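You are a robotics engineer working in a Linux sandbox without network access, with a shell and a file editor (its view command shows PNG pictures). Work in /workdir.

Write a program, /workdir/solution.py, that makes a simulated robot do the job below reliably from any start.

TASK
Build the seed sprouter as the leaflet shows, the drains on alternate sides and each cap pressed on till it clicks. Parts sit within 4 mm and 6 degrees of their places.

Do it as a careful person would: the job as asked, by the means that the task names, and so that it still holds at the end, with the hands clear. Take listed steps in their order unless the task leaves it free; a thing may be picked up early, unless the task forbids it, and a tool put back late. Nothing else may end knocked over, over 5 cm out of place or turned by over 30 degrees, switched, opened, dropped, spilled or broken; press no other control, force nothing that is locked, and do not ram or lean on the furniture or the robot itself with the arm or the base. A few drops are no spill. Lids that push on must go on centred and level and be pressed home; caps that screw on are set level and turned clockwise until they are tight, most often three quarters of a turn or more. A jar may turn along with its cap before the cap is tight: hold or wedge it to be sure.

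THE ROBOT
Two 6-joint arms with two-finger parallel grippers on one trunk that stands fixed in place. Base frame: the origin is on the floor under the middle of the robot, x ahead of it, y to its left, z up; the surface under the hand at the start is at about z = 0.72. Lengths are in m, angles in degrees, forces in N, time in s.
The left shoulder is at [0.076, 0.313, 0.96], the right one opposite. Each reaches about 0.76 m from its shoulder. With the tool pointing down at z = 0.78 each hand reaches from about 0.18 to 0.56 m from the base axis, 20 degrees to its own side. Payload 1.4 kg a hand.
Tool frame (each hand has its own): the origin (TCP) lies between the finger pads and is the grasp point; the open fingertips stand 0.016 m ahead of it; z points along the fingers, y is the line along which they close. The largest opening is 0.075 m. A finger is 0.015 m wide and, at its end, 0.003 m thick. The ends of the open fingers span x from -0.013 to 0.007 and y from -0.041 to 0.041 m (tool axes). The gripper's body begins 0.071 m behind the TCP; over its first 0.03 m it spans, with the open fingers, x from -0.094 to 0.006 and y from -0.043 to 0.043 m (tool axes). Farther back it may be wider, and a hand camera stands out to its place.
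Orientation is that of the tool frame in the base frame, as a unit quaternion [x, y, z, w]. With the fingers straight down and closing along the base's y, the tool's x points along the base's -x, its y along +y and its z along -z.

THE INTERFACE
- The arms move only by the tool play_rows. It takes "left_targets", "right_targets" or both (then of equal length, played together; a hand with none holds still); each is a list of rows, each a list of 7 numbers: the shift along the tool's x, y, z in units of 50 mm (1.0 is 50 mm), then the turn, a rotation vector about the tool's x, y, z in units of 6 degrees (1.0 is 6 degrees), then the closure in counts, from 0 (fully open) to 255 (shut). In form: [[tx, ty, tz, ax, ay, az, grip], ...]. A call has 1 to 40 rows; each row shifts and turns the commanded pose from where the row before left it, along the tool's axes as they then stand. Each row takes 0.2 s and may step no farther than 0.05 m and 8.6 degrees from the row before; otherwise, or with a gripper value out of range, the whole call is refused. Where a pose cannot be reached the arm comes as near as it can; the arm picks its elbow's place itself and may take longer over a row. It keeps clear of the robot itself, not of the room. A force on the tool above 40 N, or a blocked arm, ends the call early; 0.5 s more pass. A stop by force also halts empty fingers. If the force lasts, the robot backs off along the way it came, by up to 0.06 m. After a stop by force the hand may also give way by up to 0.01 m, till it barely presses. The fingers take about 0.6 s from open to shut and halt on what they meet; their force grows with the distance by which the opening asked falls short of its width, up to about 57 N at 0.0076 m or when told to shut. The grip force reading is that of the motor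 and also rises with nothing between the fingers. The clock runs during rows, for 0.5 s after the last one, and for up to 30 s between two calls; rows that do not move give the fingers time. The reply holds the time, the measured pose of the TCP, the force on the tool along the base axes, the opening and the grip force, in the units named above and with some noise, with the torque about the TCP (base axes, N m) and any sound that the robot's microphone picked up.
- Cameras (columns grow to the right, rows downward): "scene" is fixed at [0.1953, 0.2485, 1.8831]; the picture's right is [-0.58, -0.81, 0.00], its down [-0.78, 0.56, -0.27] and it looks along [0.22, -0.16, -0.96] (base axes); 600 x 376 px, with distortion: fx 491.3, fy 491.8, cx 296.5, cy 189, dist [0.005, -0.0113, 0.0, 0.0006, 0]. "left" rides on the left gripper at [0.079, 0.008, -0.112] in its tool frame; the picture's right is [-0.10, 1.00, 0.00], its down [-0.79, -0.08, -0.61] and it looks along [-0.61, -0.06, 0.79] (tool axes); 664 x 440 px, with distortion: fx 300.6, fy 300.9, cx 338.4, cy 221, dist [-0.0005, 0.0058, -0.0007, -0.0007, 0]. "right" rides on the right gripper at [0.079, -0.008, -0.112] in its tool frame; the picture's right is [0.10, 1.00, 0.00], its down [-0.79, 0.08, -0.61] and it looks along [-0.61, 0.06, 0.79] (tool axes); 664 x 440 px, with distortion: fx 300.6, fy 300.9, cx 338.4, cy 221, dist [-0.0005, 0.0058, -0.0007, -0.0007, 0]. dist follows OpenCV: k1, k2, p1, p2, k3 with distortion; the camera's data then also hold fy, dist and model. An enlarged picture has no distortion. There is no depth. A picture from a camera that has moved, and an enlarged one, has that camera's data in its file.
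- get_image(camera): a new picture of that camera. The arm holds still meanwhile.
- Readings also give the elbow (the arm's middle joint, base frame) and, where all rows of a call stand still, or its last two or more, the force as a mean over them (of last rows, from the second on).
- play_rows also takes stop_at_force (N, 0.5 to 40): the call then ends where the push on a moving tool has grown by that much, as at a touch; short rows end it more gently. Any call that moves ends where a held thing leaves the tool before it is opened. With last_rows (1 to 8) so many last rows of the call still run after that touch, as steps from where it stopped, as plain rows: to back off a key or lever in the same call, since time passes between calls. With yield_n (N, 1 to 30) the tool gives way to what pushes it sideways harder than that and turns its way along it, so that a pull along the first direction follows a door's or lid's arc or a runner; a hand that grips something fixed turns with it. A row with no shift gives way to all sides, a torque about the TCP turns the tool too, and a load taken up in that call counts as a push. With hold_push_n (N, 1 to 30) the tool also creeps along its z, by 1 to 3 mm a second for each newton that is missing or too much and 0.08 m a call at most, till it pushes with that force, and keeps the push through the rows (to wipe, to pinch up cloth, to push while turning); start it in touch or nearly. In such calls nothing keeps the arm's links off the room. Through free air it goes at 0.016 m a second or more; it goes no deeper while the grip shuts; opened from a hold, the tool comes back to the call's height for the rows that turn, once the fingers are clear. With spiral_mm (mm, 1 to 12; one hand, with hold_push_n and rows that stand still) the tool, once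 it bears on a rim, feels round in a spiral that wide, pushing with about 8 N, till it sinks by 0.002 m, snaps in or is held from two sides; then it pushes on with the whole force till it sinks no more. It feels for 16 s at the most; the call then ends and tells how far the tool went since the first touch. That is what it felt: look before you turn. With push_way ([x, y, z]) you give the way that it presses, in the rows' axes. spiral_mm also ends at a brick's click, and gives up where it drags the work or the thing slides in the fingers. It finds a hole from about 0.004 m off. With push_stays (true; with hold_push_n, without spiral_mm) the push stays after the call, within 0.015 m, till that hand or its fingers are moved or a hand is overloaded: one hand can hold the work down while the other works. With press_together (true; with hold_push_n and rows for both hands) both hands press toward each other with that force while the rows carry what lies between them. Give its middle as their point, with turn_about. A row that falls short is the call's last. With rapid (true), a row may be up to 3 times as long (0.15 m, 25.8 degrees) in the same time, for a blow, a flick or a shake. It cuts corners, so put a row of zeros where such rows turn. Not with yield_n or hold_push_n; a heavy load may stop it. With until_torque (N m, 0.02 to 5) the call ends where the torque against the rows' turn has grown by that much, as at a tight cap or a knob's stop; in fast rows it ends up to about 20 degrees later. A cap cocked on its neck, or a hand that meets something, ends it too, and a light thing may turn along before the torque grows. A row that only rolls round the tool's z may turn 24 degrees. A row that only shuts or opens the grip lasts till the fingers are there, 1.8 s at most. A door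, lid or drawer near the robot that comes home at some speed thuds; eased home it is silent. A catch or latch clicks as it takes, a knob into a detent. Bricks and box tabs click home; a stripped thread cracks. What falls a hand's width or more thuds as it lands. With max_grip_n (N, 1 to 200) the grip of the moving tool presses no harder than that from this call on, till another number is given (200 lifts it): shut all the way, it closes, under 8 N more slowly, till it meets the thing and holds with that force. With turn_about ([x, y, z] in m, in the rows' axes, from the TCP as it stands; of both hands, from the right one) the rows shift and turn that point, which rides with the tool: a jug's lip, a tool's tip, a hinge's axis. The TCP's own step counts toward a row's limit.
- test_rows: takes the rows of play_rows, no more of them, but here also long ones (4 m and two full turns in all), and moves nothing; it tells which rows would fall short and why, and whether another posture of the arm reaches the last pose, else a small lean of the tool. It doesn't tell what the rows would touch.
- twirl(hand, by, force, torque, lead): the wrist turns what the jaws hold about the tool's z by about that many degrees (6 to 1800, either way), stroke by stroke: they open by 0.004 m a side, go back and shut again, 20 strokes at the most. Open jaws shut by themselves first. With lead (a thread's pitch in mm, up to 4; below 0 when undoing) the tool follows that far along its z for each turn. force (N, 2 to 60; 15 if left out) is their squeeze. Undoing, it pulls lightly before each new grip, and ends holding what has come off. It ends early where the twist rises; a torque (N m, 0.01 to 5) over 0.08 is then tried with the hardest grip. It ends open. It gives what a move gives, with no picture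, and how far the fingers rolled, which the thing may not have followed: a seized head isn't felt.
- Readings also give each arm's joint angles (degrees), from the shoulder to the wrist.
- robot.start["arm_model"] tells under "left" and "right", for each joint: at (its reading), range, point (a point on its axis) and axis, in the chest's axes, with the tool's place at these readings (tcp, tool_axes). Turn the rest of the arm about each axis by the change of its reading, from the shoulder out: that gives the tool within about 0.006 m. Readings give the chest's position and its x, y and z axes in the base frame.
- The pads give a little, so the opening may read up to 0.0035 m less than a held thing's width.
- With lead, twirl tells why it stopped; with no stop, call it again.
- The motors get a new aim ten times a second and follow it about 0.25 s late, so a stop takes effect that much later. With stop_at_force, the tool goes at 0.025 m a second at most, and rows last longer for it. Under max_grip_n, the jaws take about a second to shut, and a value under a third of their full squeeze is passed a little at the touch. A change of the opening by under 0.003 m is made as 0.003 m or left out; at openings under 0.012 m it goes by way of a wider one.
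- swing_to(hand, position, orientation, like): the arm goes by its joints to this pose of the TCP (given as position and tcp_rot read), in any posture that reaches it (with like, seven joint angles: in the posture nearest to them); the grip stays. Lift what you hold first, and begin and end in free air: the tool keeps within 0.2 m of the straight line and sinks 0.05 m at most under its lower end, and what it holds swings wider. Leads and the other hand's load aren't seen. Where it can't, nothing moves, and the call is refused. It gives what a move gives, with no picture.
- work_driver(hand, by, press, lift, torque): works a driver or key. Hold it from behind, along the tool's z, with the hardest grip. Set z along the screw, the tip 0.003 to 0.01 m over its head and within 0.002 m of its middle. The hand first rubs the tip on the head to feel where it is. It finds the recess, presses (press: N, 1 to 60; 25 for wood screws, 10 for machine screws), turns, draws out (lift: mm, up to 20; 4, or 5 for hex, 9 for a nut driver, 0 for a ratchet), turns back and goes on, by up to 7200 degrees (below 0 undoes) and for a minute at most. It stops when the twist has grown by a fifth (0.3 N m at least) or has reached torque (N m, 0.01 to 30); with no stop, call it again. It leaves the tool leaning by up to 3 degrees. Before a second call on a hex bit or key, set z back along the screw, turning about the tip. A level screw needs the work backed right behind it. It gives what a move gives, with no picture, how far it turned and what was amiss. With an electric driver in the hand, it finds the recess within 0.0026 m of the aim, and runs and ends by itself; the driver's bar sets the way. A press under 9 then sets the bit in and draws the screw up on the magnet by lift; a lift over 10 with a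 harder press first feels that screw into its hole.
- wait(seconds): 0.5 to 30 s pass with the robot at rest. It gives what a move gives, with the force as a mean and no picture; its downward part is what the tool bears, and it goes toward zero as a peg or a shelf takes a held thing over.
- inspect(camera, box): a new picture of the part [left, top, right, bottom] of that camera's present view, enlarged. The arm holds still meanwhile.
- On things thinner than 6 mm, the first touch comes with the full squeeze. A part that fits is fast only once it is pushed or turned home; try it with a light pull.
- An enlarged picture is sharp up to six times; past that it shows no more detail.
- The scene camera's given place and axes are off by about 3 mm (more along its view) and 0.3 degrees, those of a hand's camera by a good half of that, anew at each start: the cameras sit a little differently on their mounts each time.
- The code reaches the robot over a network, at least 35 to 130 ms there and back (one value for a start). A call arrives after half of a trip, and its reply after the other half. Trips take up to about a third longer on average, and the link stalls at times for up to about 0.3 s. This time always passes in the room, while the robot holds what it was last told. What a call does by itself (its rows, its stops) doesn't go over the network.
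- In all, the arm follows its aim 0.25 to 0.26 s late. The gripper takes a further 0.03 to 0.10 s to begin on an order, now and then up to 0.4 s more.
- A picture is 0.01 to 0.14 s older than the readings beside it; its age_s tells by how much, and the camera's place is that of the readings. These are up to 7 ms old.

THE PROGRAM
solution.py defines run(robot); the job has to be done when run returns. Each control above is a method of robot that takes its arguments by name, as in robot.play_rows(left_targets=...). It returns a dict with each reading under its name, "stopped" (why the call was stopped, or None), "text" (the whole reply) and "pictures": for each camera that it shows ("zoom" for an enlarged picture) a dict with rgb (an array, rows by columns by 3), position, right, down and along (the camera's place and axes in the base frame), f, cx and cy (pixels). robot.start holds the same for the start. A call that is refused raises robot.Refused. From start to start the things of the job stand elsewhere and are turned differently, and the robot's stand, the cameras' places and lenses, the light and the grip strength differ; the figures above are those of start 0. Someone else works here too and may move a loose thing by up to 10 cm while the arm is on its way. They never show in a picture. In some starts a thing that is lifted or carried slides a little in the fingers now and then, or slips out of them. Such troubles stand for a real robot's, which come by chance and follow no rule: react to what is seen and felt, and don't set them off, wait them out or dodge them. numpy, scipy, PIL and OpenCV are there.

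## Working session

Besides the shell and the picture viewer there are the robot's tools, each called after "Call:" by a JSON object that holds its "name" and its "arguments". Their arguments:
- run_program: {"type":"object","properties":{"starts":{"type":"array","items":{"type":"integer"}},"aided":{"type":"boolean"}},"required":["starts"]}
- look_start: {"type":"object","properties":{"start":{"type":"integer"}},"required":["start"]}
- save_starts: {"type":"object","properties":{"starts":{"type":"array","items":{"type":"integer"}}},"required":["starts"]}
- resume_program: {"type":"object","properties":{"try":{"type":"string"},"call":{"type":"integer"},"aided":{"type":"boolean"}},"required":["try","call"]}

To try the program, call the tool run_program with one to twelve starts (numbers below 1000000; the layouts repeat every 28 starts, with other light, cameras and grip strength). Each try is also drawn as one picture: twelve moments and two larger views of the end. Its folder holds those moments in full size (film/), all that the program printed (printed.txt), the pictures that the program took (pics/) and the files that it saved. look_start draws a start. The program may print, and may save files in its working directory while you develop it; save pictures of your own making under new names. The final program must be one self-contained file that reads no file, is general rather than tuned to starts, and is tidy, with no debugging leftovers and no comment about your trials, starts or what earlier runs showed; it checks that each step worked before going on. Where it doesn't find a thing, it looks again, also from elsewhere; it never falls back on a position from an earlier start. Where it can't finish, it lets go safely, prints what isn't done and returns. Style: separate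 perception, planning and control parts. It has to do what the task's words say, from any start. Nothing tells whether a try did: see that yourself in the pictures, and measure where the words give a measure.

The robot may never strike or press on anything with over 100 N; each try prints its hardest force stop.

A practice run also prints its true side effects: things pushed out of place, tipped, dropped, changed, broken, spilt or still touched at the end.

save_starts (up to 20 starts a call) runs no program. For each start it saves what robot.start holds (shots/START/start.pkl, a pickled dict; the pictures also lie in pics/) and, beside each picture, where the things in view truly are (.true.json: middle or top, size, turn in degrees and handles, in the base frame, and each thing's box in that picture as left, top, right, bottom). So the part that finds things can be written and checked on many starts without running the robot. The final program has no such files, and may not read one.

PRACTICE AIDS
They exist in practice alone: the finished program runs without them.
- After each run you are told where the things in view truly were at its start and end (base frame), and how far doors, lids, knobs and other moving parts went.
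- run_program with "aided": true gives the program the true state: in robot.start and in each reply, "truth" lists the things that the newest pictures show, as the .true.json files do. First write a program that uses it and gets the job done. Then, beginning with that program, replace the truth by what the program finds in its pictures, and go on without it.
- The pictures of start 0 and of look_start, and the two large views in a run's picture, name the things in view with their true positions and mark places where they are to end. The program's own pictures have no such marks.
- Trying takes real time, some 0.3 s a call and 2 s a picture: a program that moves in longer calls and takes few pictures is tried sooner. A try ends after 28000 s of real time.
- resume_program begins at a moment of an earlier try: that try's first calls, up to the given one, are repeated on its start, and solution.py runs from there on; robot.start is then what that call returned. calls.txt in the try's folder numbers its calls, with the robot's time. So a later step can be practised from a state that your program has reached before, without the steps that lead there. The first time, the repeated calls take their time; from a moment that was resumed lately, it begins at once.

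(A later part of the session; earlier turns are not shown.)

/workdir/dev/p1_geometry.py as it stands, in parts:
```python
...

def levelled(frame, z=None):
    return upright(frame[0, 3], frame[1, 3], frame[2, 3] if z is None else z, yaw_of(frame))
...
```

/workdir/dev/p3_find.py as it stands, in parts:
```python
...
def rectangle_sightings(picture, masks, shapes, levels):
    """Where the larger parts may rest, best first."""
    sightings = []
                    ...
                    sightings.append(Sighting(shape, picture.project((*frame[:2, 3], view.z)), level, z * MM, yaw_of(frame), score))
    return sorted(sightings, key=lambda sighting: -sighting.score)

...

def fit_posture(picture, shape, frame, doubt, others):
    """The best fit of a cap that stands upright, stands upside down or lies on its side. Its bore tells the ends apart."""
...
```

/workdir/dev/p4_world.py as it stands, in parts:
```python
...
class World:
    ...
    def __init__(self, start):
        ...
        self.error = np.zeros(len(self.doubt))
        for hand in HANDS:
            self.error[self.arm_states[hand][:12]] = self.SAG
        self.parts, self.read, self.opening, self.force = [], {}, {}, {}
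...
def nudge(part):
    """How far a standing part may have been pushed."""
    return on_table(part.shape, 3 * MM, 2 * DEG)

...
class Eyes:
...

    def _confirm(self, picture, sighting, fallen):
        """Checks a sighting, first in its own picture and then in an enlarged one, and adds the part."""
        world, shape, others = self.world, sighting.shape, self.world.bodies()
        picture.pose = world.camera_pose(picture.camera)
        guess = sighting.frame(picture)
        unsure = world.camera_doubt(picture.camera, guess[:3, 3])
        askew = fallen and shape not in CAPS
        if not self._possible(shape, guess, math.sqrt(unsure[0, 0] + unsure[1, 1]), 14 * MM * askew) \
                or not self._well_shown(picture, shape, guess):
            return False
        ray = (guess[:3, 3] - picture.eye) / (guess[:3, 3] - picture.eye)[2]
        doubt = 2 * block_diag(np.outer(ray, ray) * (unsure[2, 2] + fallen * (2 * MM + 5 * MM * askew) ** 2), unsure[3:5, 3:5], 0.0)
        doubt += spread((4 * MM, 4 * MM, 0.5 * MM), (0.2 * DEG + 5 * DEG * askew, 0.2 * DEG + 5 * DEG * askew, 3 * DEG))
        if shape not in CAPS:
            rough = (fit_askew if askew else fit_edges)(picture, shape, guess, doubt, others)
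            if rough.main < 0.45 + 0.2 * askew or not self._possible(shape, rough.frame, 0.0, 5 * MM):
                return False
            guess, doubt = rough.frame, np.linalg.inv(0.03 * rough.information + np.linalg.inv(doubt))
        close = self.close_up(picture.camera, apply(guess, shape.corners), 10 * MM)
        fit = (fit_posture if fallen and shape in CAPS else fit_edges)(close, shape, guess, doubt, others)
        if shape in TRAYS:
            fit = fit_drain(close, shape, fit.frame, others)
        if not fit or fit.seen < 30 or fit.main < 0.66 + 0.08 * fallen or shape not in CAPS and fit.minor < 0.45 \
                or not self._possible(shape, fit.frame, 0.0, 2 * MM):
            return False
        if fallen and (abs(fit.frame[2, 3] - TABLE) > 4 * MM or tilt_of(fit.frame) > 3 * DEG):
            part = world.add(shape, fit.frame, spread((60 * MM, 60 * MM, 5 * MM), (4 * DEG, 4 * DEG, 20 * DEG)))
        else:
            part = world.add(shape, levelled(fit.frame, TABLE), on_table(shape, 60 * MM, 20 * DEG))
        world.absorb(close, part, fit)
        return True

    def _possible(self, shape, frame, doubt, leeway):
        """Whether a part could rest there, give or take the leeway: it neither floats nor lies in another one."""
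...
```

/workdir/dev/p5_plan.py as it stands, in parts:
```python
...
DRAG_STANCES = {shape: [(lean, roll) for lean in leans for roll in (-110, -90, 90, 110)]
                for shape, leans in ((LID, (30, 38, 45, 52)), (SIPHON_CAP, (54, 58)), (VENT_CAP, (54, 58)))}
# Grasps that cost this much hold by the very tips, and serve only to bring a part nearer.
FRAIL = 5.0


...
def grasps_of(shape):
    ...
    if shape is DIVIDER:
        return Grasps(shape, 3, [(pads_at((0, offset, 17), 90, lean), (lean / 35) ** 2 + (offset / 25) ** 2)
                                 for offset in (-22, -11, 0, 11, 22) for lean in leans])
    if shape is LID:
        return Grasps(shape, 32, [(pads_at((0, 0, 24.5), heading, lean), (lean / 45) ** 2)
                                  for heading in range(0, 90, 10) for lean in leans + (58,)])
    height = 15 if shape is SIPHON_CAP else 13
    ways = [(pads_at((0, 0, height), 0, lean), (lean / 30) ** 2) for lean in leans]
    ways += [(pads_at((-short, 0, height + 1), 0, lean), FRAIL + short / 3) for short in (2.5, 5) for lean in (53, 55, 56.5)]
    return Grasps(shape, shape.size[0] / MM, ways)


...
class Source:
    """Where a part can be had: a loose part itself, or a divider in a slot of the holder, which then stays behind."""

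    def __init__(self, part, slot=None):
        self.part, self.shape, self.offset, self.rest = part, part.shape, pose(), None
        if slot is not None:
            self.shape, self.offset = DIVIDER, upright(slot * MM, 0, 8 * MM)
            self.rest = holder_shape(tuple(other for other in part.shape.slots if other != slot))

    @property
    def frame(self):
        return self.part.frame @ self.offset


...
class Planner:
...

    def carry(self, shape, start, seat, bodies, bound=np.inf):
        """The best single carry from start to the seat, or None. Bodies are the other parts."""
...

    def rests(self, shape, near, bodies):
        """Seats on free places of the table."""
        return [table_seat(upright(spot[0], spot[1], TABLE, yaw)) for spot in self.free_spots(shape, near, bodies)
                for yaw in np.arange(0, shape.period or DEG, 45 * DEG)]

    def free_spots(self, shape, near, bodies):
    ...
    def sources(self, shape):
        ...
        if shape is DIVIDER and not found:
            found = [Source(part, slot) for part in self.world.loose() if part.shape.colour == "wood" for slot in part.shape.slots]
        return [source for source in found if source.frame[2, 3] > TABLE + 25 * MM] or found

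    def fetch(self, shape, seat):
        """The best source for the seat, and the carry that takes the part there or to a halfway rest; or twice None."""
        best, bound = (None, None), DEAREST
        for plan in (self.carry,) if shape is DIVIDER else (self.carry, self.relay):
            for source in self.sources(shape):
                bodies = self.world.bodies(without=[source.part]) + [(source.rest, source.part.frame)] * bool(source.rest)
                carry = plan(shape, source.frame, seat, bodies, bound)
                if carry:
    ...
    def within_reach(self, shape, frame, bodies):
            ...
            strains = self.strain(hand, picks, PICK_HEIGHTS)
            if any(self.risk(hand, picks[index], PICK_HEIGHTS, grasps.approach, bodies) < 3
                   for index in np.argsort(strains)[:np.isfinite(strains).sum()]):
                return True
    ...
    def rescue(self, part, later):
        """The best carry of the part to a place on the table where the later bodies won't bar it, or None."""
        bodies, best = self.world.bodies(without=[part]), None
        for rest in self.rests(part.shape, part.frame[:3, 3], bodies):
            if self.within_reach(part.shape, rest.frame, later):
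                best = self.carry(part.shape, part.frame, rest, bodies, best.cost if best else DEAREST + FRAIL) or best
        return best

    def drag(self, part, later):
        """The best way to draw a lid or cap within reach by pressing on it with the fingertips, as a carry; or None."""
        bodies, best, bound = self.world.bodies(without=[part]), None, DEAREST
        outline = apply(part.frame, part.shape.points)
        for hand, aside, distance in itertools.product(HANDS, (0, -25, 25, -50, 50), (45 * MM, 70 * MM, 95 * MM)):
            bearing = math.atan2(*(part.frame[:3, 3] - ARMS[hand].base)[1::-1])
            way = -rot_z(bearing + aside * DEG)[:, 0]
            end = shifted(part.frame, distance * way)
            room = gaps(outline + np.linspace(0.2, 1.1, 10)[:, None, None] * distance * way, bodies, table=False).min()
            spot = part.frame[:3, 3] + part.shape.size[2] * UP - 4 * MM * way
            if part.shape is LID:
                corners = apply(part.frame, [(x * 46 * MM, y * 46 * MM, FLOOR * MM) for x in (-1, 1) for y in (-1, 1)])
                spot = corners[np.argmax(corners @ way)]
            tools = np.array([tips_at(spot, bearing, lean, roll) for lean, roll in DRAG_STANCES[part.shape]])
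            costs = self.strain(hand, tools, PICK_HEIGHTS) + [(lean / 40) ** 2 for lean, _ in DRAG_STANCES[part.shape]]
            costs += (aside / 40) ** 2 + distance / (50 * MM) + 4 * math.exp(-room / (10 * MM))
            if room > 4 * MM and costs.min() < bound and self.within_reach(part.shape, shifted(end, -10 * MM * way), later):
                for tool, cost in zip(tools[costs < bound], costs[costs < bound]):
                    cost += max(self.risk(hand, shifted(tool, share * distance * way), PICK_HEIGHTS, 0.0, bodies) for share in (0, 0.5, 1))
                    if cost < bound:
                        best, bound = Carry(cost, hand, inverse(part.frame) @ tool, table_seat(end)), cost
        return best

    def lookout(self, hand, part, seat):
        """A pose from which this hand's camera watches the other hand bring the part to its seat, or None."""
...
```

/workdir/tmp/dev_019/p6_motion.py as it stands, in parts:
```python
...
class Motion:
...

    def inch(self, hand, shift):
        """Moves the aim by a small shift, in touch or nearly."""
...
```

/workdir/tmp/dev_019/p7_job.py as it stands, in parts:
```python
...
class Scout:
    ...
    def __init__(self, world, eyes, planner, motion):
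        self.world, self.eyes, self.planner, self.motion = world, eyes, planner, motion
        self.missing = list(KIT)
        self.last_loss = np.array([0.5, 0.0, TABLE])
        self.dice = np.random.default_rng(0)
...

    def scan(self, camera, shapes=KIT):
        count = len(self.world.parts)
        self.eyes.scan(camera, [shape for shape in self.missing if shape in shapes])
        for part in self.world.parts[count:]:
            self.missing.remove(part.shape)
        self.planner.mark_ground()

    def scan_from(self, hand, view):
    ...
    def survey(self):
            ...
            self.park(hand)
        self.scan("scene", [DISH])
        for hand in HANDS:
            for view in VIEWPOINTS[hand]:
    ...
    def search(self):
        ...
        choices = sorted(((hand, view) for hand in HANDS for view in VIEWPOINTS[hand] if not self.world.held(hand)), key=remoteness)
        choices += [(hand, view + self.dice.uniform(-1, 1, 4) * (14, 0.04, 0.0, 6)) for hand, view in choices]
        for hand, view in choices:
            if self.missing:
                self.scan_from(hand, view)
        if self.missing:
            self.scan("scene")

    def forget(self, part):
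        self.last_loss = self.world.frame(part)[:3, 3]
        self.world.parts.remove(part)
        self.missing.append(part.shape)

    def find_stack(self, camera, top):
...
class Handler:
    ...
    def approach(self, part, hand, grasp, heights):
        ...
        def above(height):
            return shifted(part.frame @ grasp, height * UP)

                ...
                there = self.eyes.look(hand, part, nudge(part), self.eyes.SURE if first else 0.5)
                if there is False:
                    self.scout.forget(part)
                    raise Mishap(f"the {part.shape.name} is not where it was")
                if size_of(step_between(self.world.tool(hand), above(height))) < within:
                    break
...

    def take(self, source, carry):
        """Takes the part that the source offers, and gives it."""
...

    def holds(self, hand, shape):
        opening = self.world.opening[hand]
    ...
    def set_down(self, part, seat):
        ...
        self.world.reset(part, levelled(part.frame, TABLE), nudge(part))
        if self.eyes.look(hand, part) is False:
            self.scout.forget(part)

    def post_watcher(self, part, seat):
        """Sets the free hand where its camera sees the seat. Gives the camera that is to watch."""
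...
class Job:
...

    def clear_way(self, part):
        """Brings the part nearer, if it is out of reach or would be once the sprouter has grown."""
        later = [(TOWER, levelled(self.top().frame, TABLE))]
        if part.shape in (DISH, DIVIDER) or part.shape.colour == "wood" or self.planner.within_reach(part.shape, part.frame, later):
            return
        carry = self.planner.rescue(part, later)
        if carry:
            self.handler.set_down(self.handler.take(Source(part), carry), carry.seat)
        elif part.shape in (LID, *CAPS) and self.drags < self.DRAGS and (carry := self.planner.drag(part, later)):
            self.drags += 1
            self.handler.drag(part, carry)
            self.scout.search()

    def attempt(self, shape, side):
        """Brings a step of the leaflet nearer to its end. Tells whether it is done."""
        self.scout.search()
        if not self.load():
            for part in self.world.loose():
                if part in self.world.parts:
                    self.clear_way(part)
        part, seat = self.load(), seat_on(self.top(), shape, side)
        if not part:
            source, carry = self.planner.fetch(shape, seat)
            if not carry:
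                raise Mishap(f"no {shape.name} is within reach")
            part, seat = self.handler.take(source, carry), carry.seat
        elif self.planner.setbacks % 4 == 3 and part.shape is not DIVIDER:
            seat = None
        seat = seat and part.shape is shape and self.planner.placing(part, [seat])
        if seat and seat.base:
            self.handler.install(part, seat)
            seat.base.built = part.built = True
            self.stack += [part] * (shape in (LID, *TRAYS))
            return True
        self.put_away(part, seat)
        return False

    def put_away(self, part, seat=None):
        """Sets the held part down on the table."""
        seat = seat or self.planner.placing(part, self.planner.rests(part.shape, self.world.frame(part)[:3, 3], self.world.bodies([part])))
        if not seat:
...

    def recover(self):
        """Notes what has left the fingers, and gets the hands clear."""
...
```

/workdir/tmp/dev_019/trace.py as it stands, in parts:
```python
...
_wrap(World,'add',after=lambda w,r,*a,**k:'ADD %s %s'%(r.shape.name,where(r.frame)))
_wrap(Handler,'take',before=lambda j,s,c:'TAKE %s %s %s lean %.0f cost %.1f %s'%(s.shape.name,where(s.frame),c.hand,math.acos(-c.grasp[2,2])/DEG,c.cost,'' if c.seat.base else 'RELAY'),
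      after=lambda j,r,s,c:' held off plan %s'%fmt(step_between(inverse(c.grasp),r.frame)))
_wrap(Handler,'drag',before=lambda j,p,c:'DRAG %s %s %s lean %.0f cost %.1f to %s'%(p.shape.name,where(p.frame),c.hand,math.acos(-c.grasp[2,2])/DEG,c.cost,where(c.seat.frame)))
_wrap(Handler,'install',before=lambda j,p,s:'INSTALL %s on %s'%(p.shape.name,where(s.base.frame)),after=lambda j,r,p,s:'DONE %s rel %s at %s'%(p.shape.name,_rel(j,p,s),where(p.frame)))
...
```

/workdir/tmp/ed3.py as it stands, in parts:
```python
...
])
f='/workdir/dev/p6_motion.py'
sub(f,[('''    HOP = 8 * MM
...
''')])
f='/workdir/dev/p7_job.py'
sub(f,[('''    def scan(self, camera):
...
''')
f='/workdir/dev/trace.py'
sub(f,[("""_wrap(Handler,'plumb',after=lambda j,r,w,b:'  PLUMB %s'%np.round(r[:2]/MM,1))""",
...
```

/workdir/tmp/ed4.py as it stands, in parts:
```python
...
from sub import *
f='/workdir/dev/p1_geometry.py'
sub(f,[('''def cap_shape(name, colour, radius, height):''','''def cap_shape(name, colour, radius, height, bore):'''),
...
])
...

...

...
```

```bash
cd /workdir && cat > tmp/ed5.py <<'E'
import sys; sys.path.insert(0,'dev')
from sub import *
# ---- perception
between('dev/p3_find.py','def fit_posture',None,'''def fit_toppled(picture, shape, frame, doubt, others):
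    """The best fit of a cap that stands upside down or lies on its side. Its bore tells the ends apart."""
    turns = [rot_y(math.pi)] + [rot_z(yaw * DEG) @ rot_y(90 * DEG) for yaw in range(0, 360, 30)]
    doubt = doubt + spread(MM, (0, 0, 10 * DEG))
    return max((fit_edges(picture, shape, rested(shape, turn, frame[:3, 3]), doubt, others) for turn in turns), key=lambda fit: fit.score)


def fit_askew(picture, shape, frame, doubt, others):
    """The best fit of a part that is propped up on some side."""
    middle, ray = pose(None, shape.middle), np.r_[frame[:3, 3] - picture.eye, 0, 0, 0]
    doubt = doubt + np.outer(ray, ray) * (8 * MM / ray[2]) ** 2 + spread(0.0, (5 * DEG, 5 * DEG, 0))
    tilts = [np.zeros(3)] + [rot_z(angle * DEG)[:, 0] * 11 * DEG for angle in range(0, 360, 60)]
    fits = [fit_edges(picture, shape, nudged(frame @ middle, np.r_[0, 0, 0, tilt]) @ inverse(middle), doubt, others) for tilt in tilts]
    return max(fits, key=lambda fit: fit.score)


def fit_fallen(picture, shape, frame, doubt, others):
    """Fits a part as it should stand, unless it fits clearly better toppled or askew."""
    fit = fit_edges(picture, shape, frame, doubt, others)
    if fit.score > 0.88:
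        return fit
    other = (fit_toppled if shape in CAPS else fit_askew)(picture, shape, frame, doubt, others)
    return other if other.score > fit.score + 0.07 else fit
''')
sub('dev/p3_find.py',[('"""Where the larger parts may rest, best first."""','"""Where the larger parts may rest: the lowest first, and of these the clearest."""'),
 ('key=lambda sighting: -sighting.score)','key=lambda sighting: (sighting.level, -sighting.score))')])
between('dev/p4_world.py','    def _confirm','    def _possible','''    def _confirm(self, picture, sighting, fallen):
        """Checks a sighting, first in its own picture and then in an enlarged one, and adds the part."""
        world, shape, others = self.world, sighting.shape, self.world.bodies()
        picture.pose = world.camera_pose(picture.camera)
        guess, fitter = sighting.frame(picture), fit_fallen if fallen else fit_edges
        unsure = world.camera_doubt(picture.camera, guess[:3, 3])
        if not self._possible(shape, guess, math.sqrt(unsure[0, 0] + unsure[1, 1]), 14 * MM * (fallen and shape not in CAPS)) \\
                or not self._well_shown(picture, shape, guess):
            return False
        ray = (guess[:3, 3] - picture.eye) / (guess[:3, 3] - picture.eye)[2]
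        doubt = 2 * block_diag(np.outer(ray, ray) * (unsure[2, 2] + (sighting.level > TABLE) * (2 * MM) ** 2), unsure[3:5, 3:5], 0.0)
        doubt += spread((4 * MM, 4 * MM, 0.5 * MM), (0.2 * DEG, 0.2 * DEG, 3 * DEG))
        if shape not in CAPS:
            rough = fitter(picture, shape, guess, doubt, others)
            if rough.main < 0.45 + 0.15 * fallen or not self._possible(shape, rough.frame, 0.0, 5 * MM):
                return False
            guess, doubt = rough.frame, np.linalg.inv(0.03 * rough.information + np.linalg.inv(doubt))
        close = self.close_up(picture.camera, apply(guess, shape.corners), 10 * MM)
        fit = fitter(close, shape, guess, doubt, others)
        if shape in TRAYS:
            fit = fit_drain(close, shape, fit.frame, others)
        if not fit or fit.seen < 30 or fit.main < 0.66 + 0.08 * fallen or shape not in CAPS and fit.minor < 0.45 \\
                or not self._possible(shape, fit.frame, 0.0, 2 * MM):
            return False
        if fallen and (abs(fit.frame[2, 3] - TABLE) > 4 * MM or tilt_of(fit.frame) > 3 * DEG):
            part = world.add(shape, fit.frame, spread((60 * MM, 60 * MM, 7 * MM), (4 * DEG, 4 * DEG, 20 * DEG)))
        else:
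            part = world.add(shape, levelled(fit.frame, TABLE), on_table(shape, 60 * MM, 20 * DEG))
        world.absorb(close, part, fit)
        return True

''')
sub('dev/p4_world.py',[('''    """How far a standing part may have been pushed."""
    return on_table(part.shape, 3 * MM, 2 * DEG)''','''    """How far a part may have been pushed, or if it is held, have slid."""
    return slide(part) if part.hand else on_table(part.shape, 3 * MM, 2 * DEG)''')])
# ---- planning
sub('dev/p5_plan.py',[
('''                for shape, leans in ((LID, (30, 38, 45, 52)), (SIPHON_CAP, (54, 58)), (VENT_CAP, (54, 58)))}
# Grasps that cost this much hold by the very tips, and serve only to bring a part nearer.
FRAIL = 5.0
''','''                for shapes, leans in (((LID, FLAT_DIVIDER), (30, 38, 45, 52)), (CAPS, (54, 58))) for shape in shapes}
# Grasps that cost this much hold by the very tips, and serve only to bring a part nearer or to turn it up.
FRAIL = 5.0
# Tilts (degrees) at which a toppled cap may be set down: it rights itself from the first ones, and lies after the others.
CAP_TILTS = (0, 14, 28, 90, 115, 180)
'''),
('''        return Grasps(shape, 3, [(pads_at((0, offset, 17), 90, lean), (lean / 35) ** 2 + (offset / 25) ** 2)
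                                 for offset in (-22, -11, 0, 11, 22) for lean in leans])
''','''        return Grasps(shape, 3, [(pads_at((0, offset, 17), 90, lean), (lean / 35) ** 2 + (offset / 25) ** 2)
                                 for offset in range(-33, 34, 11) for lean in leans])
    if shape is FLAT_DIVIDER:
        return Grasps(shape, 22, [(tips_at((0, offset * MM, 0), 90 * DEG, lean, 0), (lean / 25) ** 2 + ((abs(offset) - 36) / 25) ** 2)
                                  for offset in range(-48, 49, 12) for lean in leans[:5]])
'''),
('''for short in (2.5, 5) for lean in (53, 55, 56.5)]
''','''for short in (2.5, 5) for lean in (53, 55, 56.5)]
    ways += [(tool_pose(shape.middle, 0, lean * DEG) @ pose(None, (0, 0, -11.5 * MM)), FRAIL + 2) for lean in range(-180, 180, 10)]
'''),
('''    """Where a part can be had: a loose part itself, or a divider in a slot of the holder, which then stays behind."""

    def __init__(self, part, slot=None):
        self.part, self.shape, self.offset, self.rest = part, part.shape, pose(), None
        if slot is not None:
            self.shape, self.offset = DIVIDER, upright(slot * MM, 0, 8 * MM)
            self.rest = holder_shape(tuple(other for other in part.shape.slots if other != slot))

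    @property
    def frame(self):
        return self.part.frame @ self.offset
''','''    """Where a part can be had: a known part itself, or a divider at an offset from it. The rest is what stays behind."""

    def __init__(self, part, offset=None, rest=None):
        self.part, self.rest = part, rest
        self.shape, self.offset = (part.shape, pose()) if offset is None else (DIVIDER, offset)
'''),
('''    def carry(self, shape, start, seat, bodies, bound=np.inf):''','''    def carry(self, shape, start, seat, bodies, bound=np.inf, hands=HANDS):'''),
('''        for hand in HANDS:
            taking, leaving''','''        for hand in hands:
            taking, leaving'''),
('''    def rests(self, shape, near, bodies):
        """Seats on free places of the table."""
        return [table_seat(upright(spot[0], spot[1], TABLE, yaw)) for spot in self.free_spots(shape, near, bodies)
                for yaw in np.arange(0, shape.period or DEG, 45 * DEG)]
''','''    def rests(self, shape, near, bodies, tilt=0):
        """Seats on free places of the table. A tilt (degrees) is toward an arm or away from it."""
        seats = []
        for x, y, _ in self.free_spots(shape, near, bodies):
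            bearing = math.atan2(y - math.copysign(ARMS["left"].base[1], y), x - ARMS["left"].base[0])
            for yaw in (bearing, bearing + math.pi) if tilt else np.arange(0, shape.period or DEG, 45 * DEG):
                seats.append(table_seat(rested(shape, rot_z(yaw) @ rot_y(tilt * DEG), (x, y, TABLE))))
        return seats

    def resting(self, part):
        """The best place on the table for a held part, as upright as it can be; or None."""
        bodies, near = self.world.bodies(without=[part]), self.world.frame(part)[:3, 3]
        seats = (self.placing(part, self.rests(part.shape, near, bodies, tilt)) for tilt in CAP_TILTS if part.shape in CAPS or not tilt)
        return next(filter(None, seats), None)
'''),
('''            found = [Source(part, slot) for part in self.world.loose() if part.shape.colour == "wood" for slot in part.shape.slots]
        return [source for source in found if source.frame[2, 3] > TABLE + 25 * MM] or found
''','''            found = [Source(part, upright(slot * MM, 0, 8 * MM), holder_shape(tuple(other for other in part.shape.slots if other != slot)))
                     for part in self.world.loose() if part.shape in HOLDERS for slot in part.shape.slots]
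        return [source for source in found if source.part.frame[2, 3] > TABLE + 25 * MM] or found
'''),
('''        best, bound = (None, None), DEAREST
        for plan in''','''        for part in self.world.loose(FLAT_DIVIDER) if shape is DIVIDER else ():
            if carry := self.rescue(part, []):
                return Source(part), carry
        best, bound = (None, None), DEAREST
        for plan in'''),
('plan(shape, source.frame, seat, bodies, bound)','plan(shape, source.part.frame @ source.offset, seat, bodies, bound)'),
('''            if any(self.risk(hand, picks[index], PICK_HEIGHTS, grasps.approach, bodies) < 3
''','''            if any(self.risk(hand, picks[index], PICK_HEIGHTS, grasps.approach, bodies) < 3 + 2 * (shape is FLAT_DIVIDER)
'''),
('''        bodies, best = self.world.bodies(without=[part]), None
        for rest in self.rests(part.shape, part.frame[:3, 3], bodies):
            if self.within_reach(part.shape, rest.frame, later):
                best = self.carry(part.shape, part.frame, rest, bodies, best.cost if best else DEAREST + FRAIL) or best
        return best
''','''        bodies, best = self.world.bodies(without=[part]), None
        for tilt in CAP_TILTS[:-1] if toppled(part.frame) else (0,):
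            for rest in () if best else self.rests(part.shape, part.frame[:3, 3], bodies, tilt):
                if self.within_reach(part.shape, levelled(rest.frame, TABLE), later):
                    best = self.carry(part.shape, part.frame, rest, bodies, best.cost if best else DEAREST + 2 * FRAIL) or best
        return best

    def meeting(self, part, seat):
        """How a divider that is held by its edges gets into the other hand by its faces, and so to the seat.

        Gives the pose of the giving tool, and the source and the carry of the taking one; or None.
        """
        world, giver, taker = self.world, part.hand, other_hand(part.hand)
        offers = [(upright(x, y, z, yaw * DEG), edge) for x in (0.3, 0.38, 0.46) for y in (-0.1, 0.0, 0.1) for z in (0.9, 0.97)
                  for yaw in range(0, 360, 30) for edge in ON_EDGE]
        tools = np.array([frame @ inverse(part.frame @ edge) for frame, edge in offers])
        strains, bodies = self.strain(giver, tools), world.bodies(without=[part])
        best, bound = None, DEAREST
        for index in np.argsort(strains)[:60]:
            (frame, edge), tool = offers[index], tools[index]
            cost = strains[index] + self.risk(giver, tool, (0.0,), world.opening[giver], bodies, 30 * MM)
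            carry = cost < bound and self.carry(DIVIDER, frame, seat, bodies + [gripper_body(tool, world.opening[giver])], bound - cost, [taker])
            if carry:
                points, room = self.cloud(taker, world.joints_for(taker, raised(frame @ carry.grasp, PICK_HEIGHTS)), 0.0, stride=4)
                between = self.arm_gaps(giver, world.joints_for(giver, tool[None]))(points) - 1.4 * room
                cost += carry.cost + 6 * max(1 - between[:, room > 0].min() / (60 * MM), 0) ** 2
                if cost < bound:
                    best, bound = (tool, Source(part, edge), carry), cost
        return best
'''),
('"""The best way to draw a lid or cap within reach','"""The best way to draw a part within reach'),
('''            if room > 4 * MM and costs.min()''','''            if room > min(4 * MM, gaps(outline, bodies, table=False).min()) and costs.min()'''),
])
sub('dev/p1_geometry.py',[('''def levelled(''','''def toppled(frame):
    return tilt_of(frame) > 45 * DEG


def levelled(''')])
# ---- control
sub('dev/p6_motion.py',[('''    def inch(self''','''    def back_off(self, hand, distance):
        read = self.world.read[hand]
        self.walk(hand, self.eased([self.aim(hand), read @ pose(None, -distance * UP)], 0.35))

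    def inch(self''')])
sub('dev/p7_job.py',[
('''        self.missing = list(KIT)
''','''        self.missing, self.fallen = list(KIT), False
'''),
('''    def scan(self, camera, shapes=KIT):
        count = len(self.world.parts)
        self.eyes.scan(camera, [shape for shape in self.missing if shape in shapes])
        for part in self.world.parts[count:]:
            self.missing.remove(part.shape)
        self.planner.mark_ground()
''','''    def scan(self, camera, wanted=None):
        for shape in self.eyes.scan(camera, wanted or self.missing, self.fallen):
            self.missing.remove(shape)
        self.fallen &= bool(self.missing)
        self.planner.mark_ground()
'''),
('''        self.scan("scene", [DISH])
''','''        if DISH in self.missing:
            self.scan("scene", [DISH])
'''),
('''        choices += [(hand, view + self.dice.uniform(-1, 1, 4) * (14, 0.04, 0.0, 6)) for hand, view in choices]
        for hand, view in choices:
            if self.missing:
                self.scan_from(hand, view)
        if self.missing:
            self.scan("scene")

    def forget(self, part):
        self.last_loss = self.world.frame(part)[:3, 3]
        self.world.parts.remove(part)
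        self.missing.append(part.shape)
''','''        for stray in (0, 1):
            for hand, view in choices:
                if self.missing:
                    self.scan_from(hand, view + stray * self.dice.uniform(-1, 1, 4) * (14, 0.04, 0.0, 6))
            if self.missing:
                self.fallen = True
                self.scan("scene")

    def forget(self, part):
        """Counts the part as missing. Unless it stood on the table and can't topple, it may now lie any way round."""
        self.last_loss = self.world.frame(part)[:3, 3]
        self.fallen |= bool(part.hand) or part.shape in CAPS or self.last_loss[2] > TABLE + 3 * MM or tilt_of(part.frame) > 2 * DEG
        self.world.parts.remove(part)
        self.missing.append(DIVIDER if part.shape is FLAT_DIVIDER else part.shape)
'''),
('return shifted(part.frame @ grasp, height * UP)','return shifted(self.world.frame(part) @ grasp, height * UP)'),
('''                if there is False:
                    self.scout.forget(part)
                    raise Mishap(f"the {part.shape.name} is not where it was")
''','''                if there is False:
                    self.give_up(part, f"the {part.shape.name} is not where it was")
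'''),
])
between('dev/p7_job.py','    def take(self','    def holds','''    def give_up(self, part, reason):
        """Stops reaching for a part, which then has to be found anew unless the other hand has it."""
        if not part.hand:
            self.scout.forget(part)
        raise Mishap(reason)

    def touch_down(self, part, hand, grasp):
        """Comes down to a grasp at which the fingertips bear lightly on something."""
        self.approach(part, hand, grasp, (PICK_HEIGHTS[-1], 25 * MM, 6 * MM))
        self.motion.inch(hand, ((part.frame @ grasp - self.world.tool(hand))[2, 3] - 3.5 * MM) * UP)

    def take(self, source, carry):
        """Takes the part that the source offers, from where it stands or from the other hand, and gives it."""
        world, motion, hand, grasps = self.world, self.motion, carry.hand, grasps_of(source.shape)
        part, giver = source.part, source.part.hand
        if not giver:
            self.scout.park(other_hand(hand))
        motion.grip(hand, grasps.approach)
        if source.shape is FLAT_DIVIDER:
            self.touch_down(part, hand, carry.grasp)
        else:
            self.approach(part, hand, source.offset @ carry.grasp, PICK_HEIGHTS[::-1])
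        motion.grip(hand, 0.0)
        if not self.holds(hand, source.shape):
            motion.grip(hand, grasps.approach)
            self.give_up(part, f"the fingers missed the {source.shape.name}")
        if source.rest:
            part.shape, part = source.rest, world.add(source.shape, part.frame @ source.offset, spread(MM, DEG))
        else:
            part.shape, part.frame = source.shape, part.frame @ source.offset
        world.pinch(part, hand, carry.grasp)
        if giver:
            motion.grip(giver, grasps_of(FLAT_DIVIDER).approach)
            motion.back_off(giver, 50 * MM)
        motion.lift(hand, PICK_HEIGHTS[-1])
        self.see_held(hand, part)
        return part

    def pass_over(self, part, seat):
        """Turns a divider that was picked up flat onto its edge, and takes it with the other hand. Tells whether there was a way."""
        meeting = self.planner.meeting(part, seat)
        if meeting:
            tool, source, carry = meeting
            self.scout.park(carry.hand)
            self.motion.travel(part.hand, tool)
            self.see_held(part.hand, part)
            self.take(source, carry)
        return bool(meeting)

    def drag(self, part, carry):
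        """Draws the part over the table with the tips of the shut fingers."""
        motion, hand = self.motion, carry.hand
        self.scout.park(other_hand(hand))
        motion.grip(hand, 0.0)
        self.touch_down(part, hand, carry.grasp)
        start = self.world.read[hand]
        motion.push(hand, [start], 3.0)
        motion.push(hand, [shifted(start, share * (carry.seat.frame - part.frame)[:3, 3]) for share in np.linspace(0, 1.1, 6)], 3.0)
        motion.lift(hand, PICK_HEIGHTS[-1])
        self.scout.forget(part)

''')
sub('dev/p7_job.py',[('''        if self.eyes.look(hand, part) is False:
            self.scout.forget(part)

    def post_watcher''','''        if toppled(seat.frame) or self.eyes.look(hand, part) is False:
            self.scout.forget(part)

    def post_watcher''')])
between('dev/p7_job.py','    def clear_way','    def recover','''    def clear_way(self, part):
        """Brings the part nearer, or turns it up, if it is out of reach or would be once the sprouter has grown."""
        later = [(TOWER, levelled(self.top().frame, TABLE))]
        if part.shape in (DISH, DIVIDER, *HOLDERS) or self.planner.within_reach(part.shape, part.frame, later):
            return
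        if carry := self.planner.rescue(part, later):
            self.handler.set_down(self.handler.take(Source(part), carry), carry.seat)
        elif part.shape in DRAG_STANCES and self.drags < self.DRAGS and (carry := self.planner.drag(part, later)):
            self.drags += 1
            self.handler.drag(part, carry)
        if carry:
            self.scout.search()

    def attempt(self, shape, side):
        """Brings a step of the leaflet nearer to its end. Tells whether it is done."""
        self.scout.search()
        if not self.load():
            for part in self.world.loose():
                if part in self.world.parts:
                    self.clear_way(part)
        part, goal = self.load(), seat_on(self.top(), shape, side)
        if part:
            seat = None if self.planner.setbacks % 4 == 3 and part.shape is not DIVIDER else goal
        else:
            source, carry = self.planner.fetch(shape, goal)
            if not carry:
                raise Mishap(f"no {shape.name} is within reach")
            part, seat = self.handler.take(source, carry), carry.seat
        if seat and part.shape is FLAT_DIVIDER and shape is DIVIDER and self.handler.pass_over(part, goal):
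            seat = goal
        seat = seat and part.shape is shape and self.planner.placing(part, [seat])
        if seat and seat.base:
            self.handler.install(part, seat)
            seat.base.built = part.built = True
            self.stack += [part] * (shape in (LID, *TRAYS))
            return True
        self.put_away(part, seat)
        return False

    def put_away(self, part, seat=None):
        """Sets the held part down on the table."""
        seat = seat or self.planner.resting(part)
        if not seat:
            raise Mishap(f"there is no free place for the {part.shape.name}")
        self.handler.set_down(part, seat)

''')
sub('dev/trace.py',[("where(s.frame),c.hand,math.acos(-c.grasp","where(j.world.frame(s.part)@s.offset),c.hand,math.acos(-c.grasp"),
("_wrap(Handler,'drag'","_wrap(Planner,'meeting',after=lambda P,r,p,s:'MEETING none' if r is None else 'MEETING giver %s %s taker cost %.1f'%(where(r[0]),np.round(P.world.joints_for(p.hand,r[0])/DEG),r[2].cost))\n_wrap(Scout,'forget',before=lambda S,p:'FORGET %s %s'%(p.shape.name,where(S.world.frame(p))))\n_wrap(Handler,'set_down',before=lambda j,p,s:'SET DOWN %s %s'%(p.shape.name,where(s.frame)))\n_wrap(Handler,'drag'")])
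E
python3 tmp/ed5.py && ./build.sh && cat dev/t4.py
```

```text
2410 lines
from lib import *
exec(open('layouts.py').read())
def put(w,h,T): w.read[h]=T
REST={h:viewpoint(h,*PARKED) for h in HANDS}
for s in map(int,sys.argv[1:]):
    t0=time.time()
    w=true_world(s); P=Planner(w); P.mark_ground(); top=w.loose(DISH)[0]; top.built=True
    for h in HANDS: put(w,h,REST[h]); w.opening[h]=0.0
    out=[]; later=[(TOWER,top.frame)]
    for sh,side in LEAFLET:
        for p in w.loose():
            if p.shape.colour!='wood' and not P.within_reach(p.shape,p.frame,later):
                c=P.rescue(p,later); tag='rescue'
                if not c and p.shape in (LID,*CAPS): c=P.drag(p,later); tag='drag'
                out.append('[%s %s %s]'%(tag,p.shape.name,c and '%s%.1f/%d'%(c.hand[0],c.cost,round(math.acos(-c.grasp[2,2])/DEG))))
                if c: p.frame=c.seat.frame
        seat=seat_on(top,sh,side); src,c=P.fetch(sh,seat); tag=''
        if not c: out.append('FAIL '+sh.name); continue
        p=src.part
        if src.rest: p.shape=src.rest; p=w.add(sh,src.frame,spread(MM,DEG))
        if c.seat.base is None:
            p.frame=c.seat.frame; c2=P.carry(sh,p.frame,seat,w.bodies([p])); tag='R%.1f/%d:'%(c.cost,round(math.acos(-c.grasp[2,2])/DEG)); c=c2
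        h=c.hand; o=other_hand(h); lean=math.acos(-c.grasp[2,2])/DEG
        w.opening[h]=grasps_of(sh).approach
        T=shifted(p.frame@c.grasp,0.07*UP); r1=P.route(h,T); put(w,h,T)
        p.hand=h; p.frame=inverse(c.grasp); w.opening[h]=grasps_of(sh).width
        T=shifted(c.seat.frame@c.grasp,c.seat.entry*UP); r3=P.route(h,T); put(w,h,T)
        L=P.lookout(o,p,c.seat); r2=0
        if L is not None: r2=P.route(o,L); put(w,o,L)
        put(w,h,shifted(c.seat.frame@c.grasp,c.seat.heights[-1]*UP))
        p.hand=None; p.frame=c.seat.frame; p.built=True
        r4=P.route(o,REST[o]); put(w,o,REST[o]); w.opening[h]=0; r5=P.route(h,REST[h]); put(w,h,REST[h])
        if sh in (LID,*TRAYS): top=p
        out.append('%s%s%s%.1f/%d'%(tag,sh.name[:2],h[0].upper(),c.cost,round(lean))+(' NOLOOK' if L is None else '')+''.join(' NOROUTE%d'%i for i,r in enumerate((r1,r2,r3,r4,r5)) if r is None))
    print(s,' '.join(out),'%.0fs'%(time.time()-t0),flush=True)
```

```bash
cd /workdir/dev && sed -i 's/p=w.add(sh,src.frame,spread(MM,DEG))/p=w.add(sh,p.frame@src.offset,spread(MM,DEG))/' t4.py && cat > t5.py <<'E'
from lib import *
exec(open('layouts.py').read())
def put(w,h,T): w.read[h]=T
REST={h:viewpoint(h,*PARKED) for h in HANDS}
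kind=sys.argv[1]
for s in map(int,sys.argv[2:]):
  rng=np.random.default_rng(s)
  for rep in range(4):
    t0=time.time()
    w=true_world(s); P=Planner(w); P.mark_ground(); top=w.loose(DISH)[0]; top.built=True
    for h in HANDS: put(w,h,REST[h]); w.opening[h]=0.0
    for k in range(1+rep%3):
        t=w.loose(SEED_TRAY)[0]; t.frame=seat_on(top,SEED_TRAY,-90*(-1)**k).frame; t.built=True; top=t
    later=[(TOWER,levelled(top.frame,TABLE))]; out=[]
    sh=FLAT_DIVIDER if kind=='flat' else CAPS[rep%2]
    src=[p for p in w.parts if (p.shape in HOLDERS if kind=='flat' else p.shape in CAPS)]; src=src[rng.integers(len(src))]
    while True:
        a=rng.uniform(0,1); xy=a*src.frame[:2,3]+(1-a)*top.frame[:2,3]+rng.normal(0,0.05,2)
        F=upright(*xy,TABLE,rng.uniform(0,7)) if kind=='flat' else rested(sh,rot_z(rng.uniform(0,7))@rot_y(math.pi if rep>1 else math.pi/2),(*xy,TABLE))
        if gaps(apply(F,sh.points),w.bodies(),False).min()>MM: break
    if kind=='flat' and rep==3: F=top.frame@upright(0,rng.choice([-1,1])*rng.uniform(0.018,0.04),FLOOR*MM,90*DEG)
    p=w.add(sh,F,spread(MM,DEG)); out.append(sh.name+' (%.2f %.2f) gap %.0f'%(*F[:2,3],gaps(apply(F,sh.points),w.bodies([p]),False).min()/MM))
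    for _ in range(4):
        if P.within_reach(p.shape,p.frame,later): break
        c=P.rescue(p,later); tag='rescue'
        if not c and not toppled(p.frame): c=P.drag(p,later); tag='drag'
        out.append('[%s %s %.0fs]'%(tag,c and '%s%.1f/%d t%.0f'%(c.hand[0],c.cost,round(math.acos(-(p.frame@c.grasp)[2,2])/DEG),tilt_of(c.seat.frame)/DEG),time.time()-t0))
        if not c: break
        p.frame=c.seat.frame
        if not toppled(p.frame): p.frame=levelled(p.frame,TABLE)
        else: p.frame=rested(sh,rot_z(math.atan2(p.frame[1,2],p.frame[0,2]))@rot_y(math.pi/2),(*p.frame[:2,3],TABLE))
    if kind=='flat':
        seat=seat_on(top,DIVIDER,None); c=P.rescue(p,[])
        if not c: out.append('NO PICK')
        else:
            h=c.hand; out.append('pick %s%.1f/%d off %.0f %.0fs'%(h[0],c.cost,round(math.acos(-c.grasp[2,2])/DEG),c.grasp[1,3]/MM,time.time()-t0))
            put(w,h,shifted(p.frame@c.grasp,0.07*UP)); p.hand=h; p.frame=inverse(c.grasp); w.opening[h]=0.022
            m=P.meeting(p,seat)
            if not m: out.append('NO MEETING')
            else:
                T,src,c=m; r1=P.route(h,T); put(w,h,T); o=c.hand; w.opening[o]=0.018; U=w.frame(p)@src.offset
                r2=P.route(o,shifted(U@c.grasp,0.07*UP))
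                pts,room=P.cloud(o,w.joints_for(o,raised(U@c.grasp,PICK_HEIGHTS)),0.018,stride=2); b=P.arm_gaps(h,w.joints(h)[None])(pts)-1.4*room
                out.append('meet %s y%.0f J%s taker %.1f/%d off %.0f gap %.0f between %.0f'%(np.round(U[:3,3],2),yaw_of(U)/DEG,np.round(w.joints(h)/DEG).astype(int),c.cost,round(math.acos(-c.grasp[2,2])/DEG),c.grasp[1,3]/MM,(gaps(pts,[gripper_body(T,0.022)])-room).min()/MM,b[:,room>0].min()/MM)+' NOROUTE1'*(r1 is None)+' NOROUTE2'*(r2 is None))
    print(s,' '.join(out),'%.0fs'%(time.time()-t0),flush=True)
E
export OMP_NUM_THREADS=1; (timeout 500 python3 t5.py flat 0 2 5 7 9 11 > ../tmp/f.txt 2>&1 &) ; timeout 500 python3 t5.py cap 0 2 5 7 9 11; sleep 20; cat ../tmp/f.txt
```

```text
0 siphon cap (0.49 0.12) gap 1 [rescue None 14s] 14s
0 vent cap (0.62 0.11) gap 47 [rescue None 36s] 36s
0 siphon cap (0.48 0.25) gap 80 [rescue l10.7/40 t90 2s] [rescue l9.0/10 t28 4s] 4s
0 vent cap (0.52 0.18) gap 32 [rescue l10.8/40 t90 3s] [rescue l8.4/10 t28 5s] 5s
2 siphon cap (0.59 0.30) gap 80 [rescue l11.7/35 t0 5s] 5s
2 vent cap (0.51 0.19) gap 80 [rescue l9.9/50 t0 3s] 3s
2 siphon cap (0.51 0.11) gap 46 [rescue l10.9/40 t90 5s] [rescue l9.0/10 t28 10s] 10s
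2 vent cap (0.46 0.12) gap 43 [rescue l12.3/40 t90 5s] [rescue l8.8/10 t28 7s] 7s
5 siphon cap (0.62 0.42) gap 52 [rescue l10.4/30 t90 2s] [rescue l9.0/10 t28 3s] 3s
5 vent cap (0.64 0.11) gap 35 [rescue None 25s] 25s
5 siphon cap (0.38 0.45) gap 69 [rescue l10.5/40 t90 1s] [rescue l9.0/10 t28 4s] 4s
5 vent cap (0.57 0.19) gap 20 [rescue l11.0/40 t90 2s] [rescue l8.4/10 t28 4s] 4s
7 siphon cap (0.68 0.33) gap 55 [rescue None 16s] 16s
7 vent cap (0.53 0.30) gap 25 [rescue l10.3/18 t28 2s] 2s
7 siphon cap (0.53 0.18) gap 10 [rescue l13.2/40 t90 3s] [rescue l9.0/10 t28 6s] 6s
7 vent cap (0.56 0.10) gap 11 [rescue None 7s] 7s
9 siphon cap (0.40 0.03) gap 7 [rescue None 10s] 10s
9 vent cap (0.66 0.32) gap 33 [rescue l12.6/40 t0 4s] 4s
9 siphon cap (0.57 0.06) gap 80 [rescue l11.4/40 t90 4s] [rescue l9.0/10 t28 6s] 6s
9 vent cap (0.52 0.23) gap 15 [rescue l10.9/40 t90 2s] [rescue l8.4/10 t28 6s] 6s
11 siphon cap (0.60 0.11) gap 40 [rescue l12.7/15 t90 8s] [rescue l8.9/0 t90 24s] [rescue l8.8/0 t90 37s] [rescue l8.8/0 t90 50s] 50s
11 vent cap (0.65 0.18) gap 63 [rescue None 8s] 8s
11 siphon cap (0.46 0.14) gap 14 [rescue l10.7/40 t90 4s] [rescue l9.0/10 t28 6s] 6s
11 vent cap (0.52 0.32) gap 41 [rescue l11.2/40 t90 1s] [rescue l8.5/10 t28 3s] 3s
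0 fallen divider (0.41 -0.14) gap 4 pick r11.6/38 off -53 2s meet [0.3  0.1  0.97] y-120 J[ 81  23 129 -62  59  90] taker 1.8/20 off -3 gap 16 between 40 9s
0 fallen divider (0.43 -0.17) gap 4 NO PICK 0s
0 fallen divider (0.35 -0.17) gap 4 pick l10.7/38 off -43 2s meet [ 0.3  -0.1   0.97] y0 J[-80  32 112 -54 -42  90] taker 2.9/30 off 7 gap 10 between 27 13s
0 fallen divider (0.45 0.05) gap 0 [rescue l8.2/0 t0 5s] pick l8.0/0 off -37 9s meet [ 0.38 -0.1   0.97] y-30 J[-72  34 107 -52 -42  90] taker 2.0/30 off -4 gap 5 between 28 19s
2 fallen divider (0.42 -0.11) gap 20 pick r8.2/0 off 37 4s meet [0.3  0.1  0.97] y60 J[ 74  20 134 -64  14 -90] taker 1.8/20 off 3 gap 12 between 34 11s
2 fallen divider (0.59 -0.32) gap 5 pick r11.7/0 off -37 1s meet [0.3  0.1  0.97] y-120 J[ 74  20 134 -64  14 -90] taker 2.1/20 off 8 gap 22 between 35 8s
2 fallen divider (0.53 -0.23) gap 8 pick r8.2/10 off 33 2s meet [0.3  0.1  0.97] y30 J[ 78  25 125 -60  58  90] taker 2.8/20 off -19 gap 7 between 36 12s
2 fallen divider (0.44 0.00) gap 0 [rescue l8.4/10 t0 6s] pick l8.0/0 off 35 10s meet [ 0.3  -0.1   0.97] y150 J[-74  23 129 -62 -44 -90] taker 2.7/20 off -19 gap 7 between 34 21s
5 fallen divider (0.54 -0.05) gap 11 pick r9.7/30 off 33 2s meet [0.3  0.1  0.97] y-120 J[ 61  19 136 -65  31  90] taker 1.8/20 off -3 gap 14 between 42 6s
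5 fallen divider (0.40 -0.08) gap 4 pick r9.7/10 off -21 8s meet [0.46 0.   0.97] y30 J[ 40  23 129 -62   0 -90] taker 3.2/38 off 27 gap 8 between 42 14s
5 fallen divider (0.48 -0.11) gap 4 pick r8.4/0 off -37 6s meet [0.3  0.1  0.97] y-120 J[ 74  20 134 -64  14 -90] taker 1.8/20 off -3 gap 12 between 34 12s
5 fallen divider (0.45 0.10) gap 0 [rescue l8.2/0 t0 6s] pick l8.0/0 off 35 10s meet [ 0.46 -0.1   0.9 ] y0 J[-62  55  87 -52 -62  90] taker 3.5/38 off -16 gap 5 between 27 22s
Traceback (most recent call last):
  File "/workdir/dev/t5.py", line 16, in <module>
    src=[p for p in w.parts if (p.shape in HOLDERS if kind=='flat' else p.shape in CAPS)]; src=src[rng.integers(len(src))]
                                                                                                   ~~~~~~~~~~~~^^^^^^^^^^
  File "numpy/random/_generator.pyx", line 677, in numpy.random._generator.Generator.integers
  File "numpy/random/_bounded_integers.pyx", line 1334, in numpy.random._bounded_integers._rand_int64
ValueError: high <= 0
```

```bash
cd /workdir
cat > dev/x_rec.py <<'E'
def run(robot):
    job = Job(robot); w, H, M, P, S, E = job.world, job.handler, job.motion, job.planner, job.scout, job.eyes
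    rng = np.random.default_rng(int(abs(robot.start['pictures']['left']['rgb'].astype(int).sum()) % 100000))
    plan = {0: 0, 1: 1, 2: 2, 3: 1, 4: 2}
    over = H.carry_over
    def carry_over(part, seat):
        step = sum(p.built for p in w.parts) - any(p.built for p in w.parts)
        if seat.base and plan.get(step, 0):
            plan[step] -= 1; hand = part.hand
            S.park(other_hand(hand))
            route = P.route(hand, shifted(seat.frame, seat.entry * UP) @ inverse(part.frame))
            if route is not None and size_of(step_between(w.read[hand], route[-1])) > 0.05:
                aims = M.eased([M.aim(hand), *route], 1.0); k = int(len(aims) * rng.uniform(0.25, 0.75))
                frames = [M.aim(hand)] + list(aims); steps = [step_between(pose(), inverse(a) @ b) for a, b in zip(frames, frames[1:])][:k + 2]
                g = int(round(255 * (1 - (grasps_of(part.shape).width + 8 * MM) / WIDEST)))
                rows = [[float(v) for v in np.r_[s[:3] / (50 * MM), s[3:] / (6 * DEG)]] + [255 if i < k else g] for i, s in enumerate(steps)]
                w.note(robot.play_rows(**{hand + '_targets': rows})); M.closure[hand] = g
                log('DROP', part.shape.name, where(w.frame(part)))
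                M.grip(hand, 0.0)
                raise Mishap('emulated drop')
        over(part, seat)
    H.carry_over = carry_over
    del LEAFLET[5:]
    job.run()
E
./build.sh x_rec.py && cd dev && OMP_NUM_THREADS=1 timeout 500 python3 t4.py 0 5 8
```

```text
2436 lines
0 seL1.3/0 diR1.5/20 siL1.7/0 seL1.2/10 diR1.5/20 siL1.7/0 seL2.3/30 diR1.9/20 siL2.2/20 R5.1/0:waL1.4/20 siL4.2/30 liR3.0/30 veL2.8/20 32s
5 [drag lid r2.7/45] seL1.0/0 diR2.5/38 siL1.7/10 seL1.1/10 diR2.8/38 siL1.7/10 seL1.5/20 diR3.1/45 siL4.1/45 R4.9/0:waL1.3/10 siL5.2/49 liR4.2/55 veL3.6/30 34s
8 seL1.0/0 diR1.2/10 siL1.9/10 seL1.4/10 diR1.2/10 siL3.0/30 seL1.5/10 diR1.5/20 siL3.9/38 waR2.0/20 siL8.6/55 liR2.9/30 veL3.0/20 28s
```

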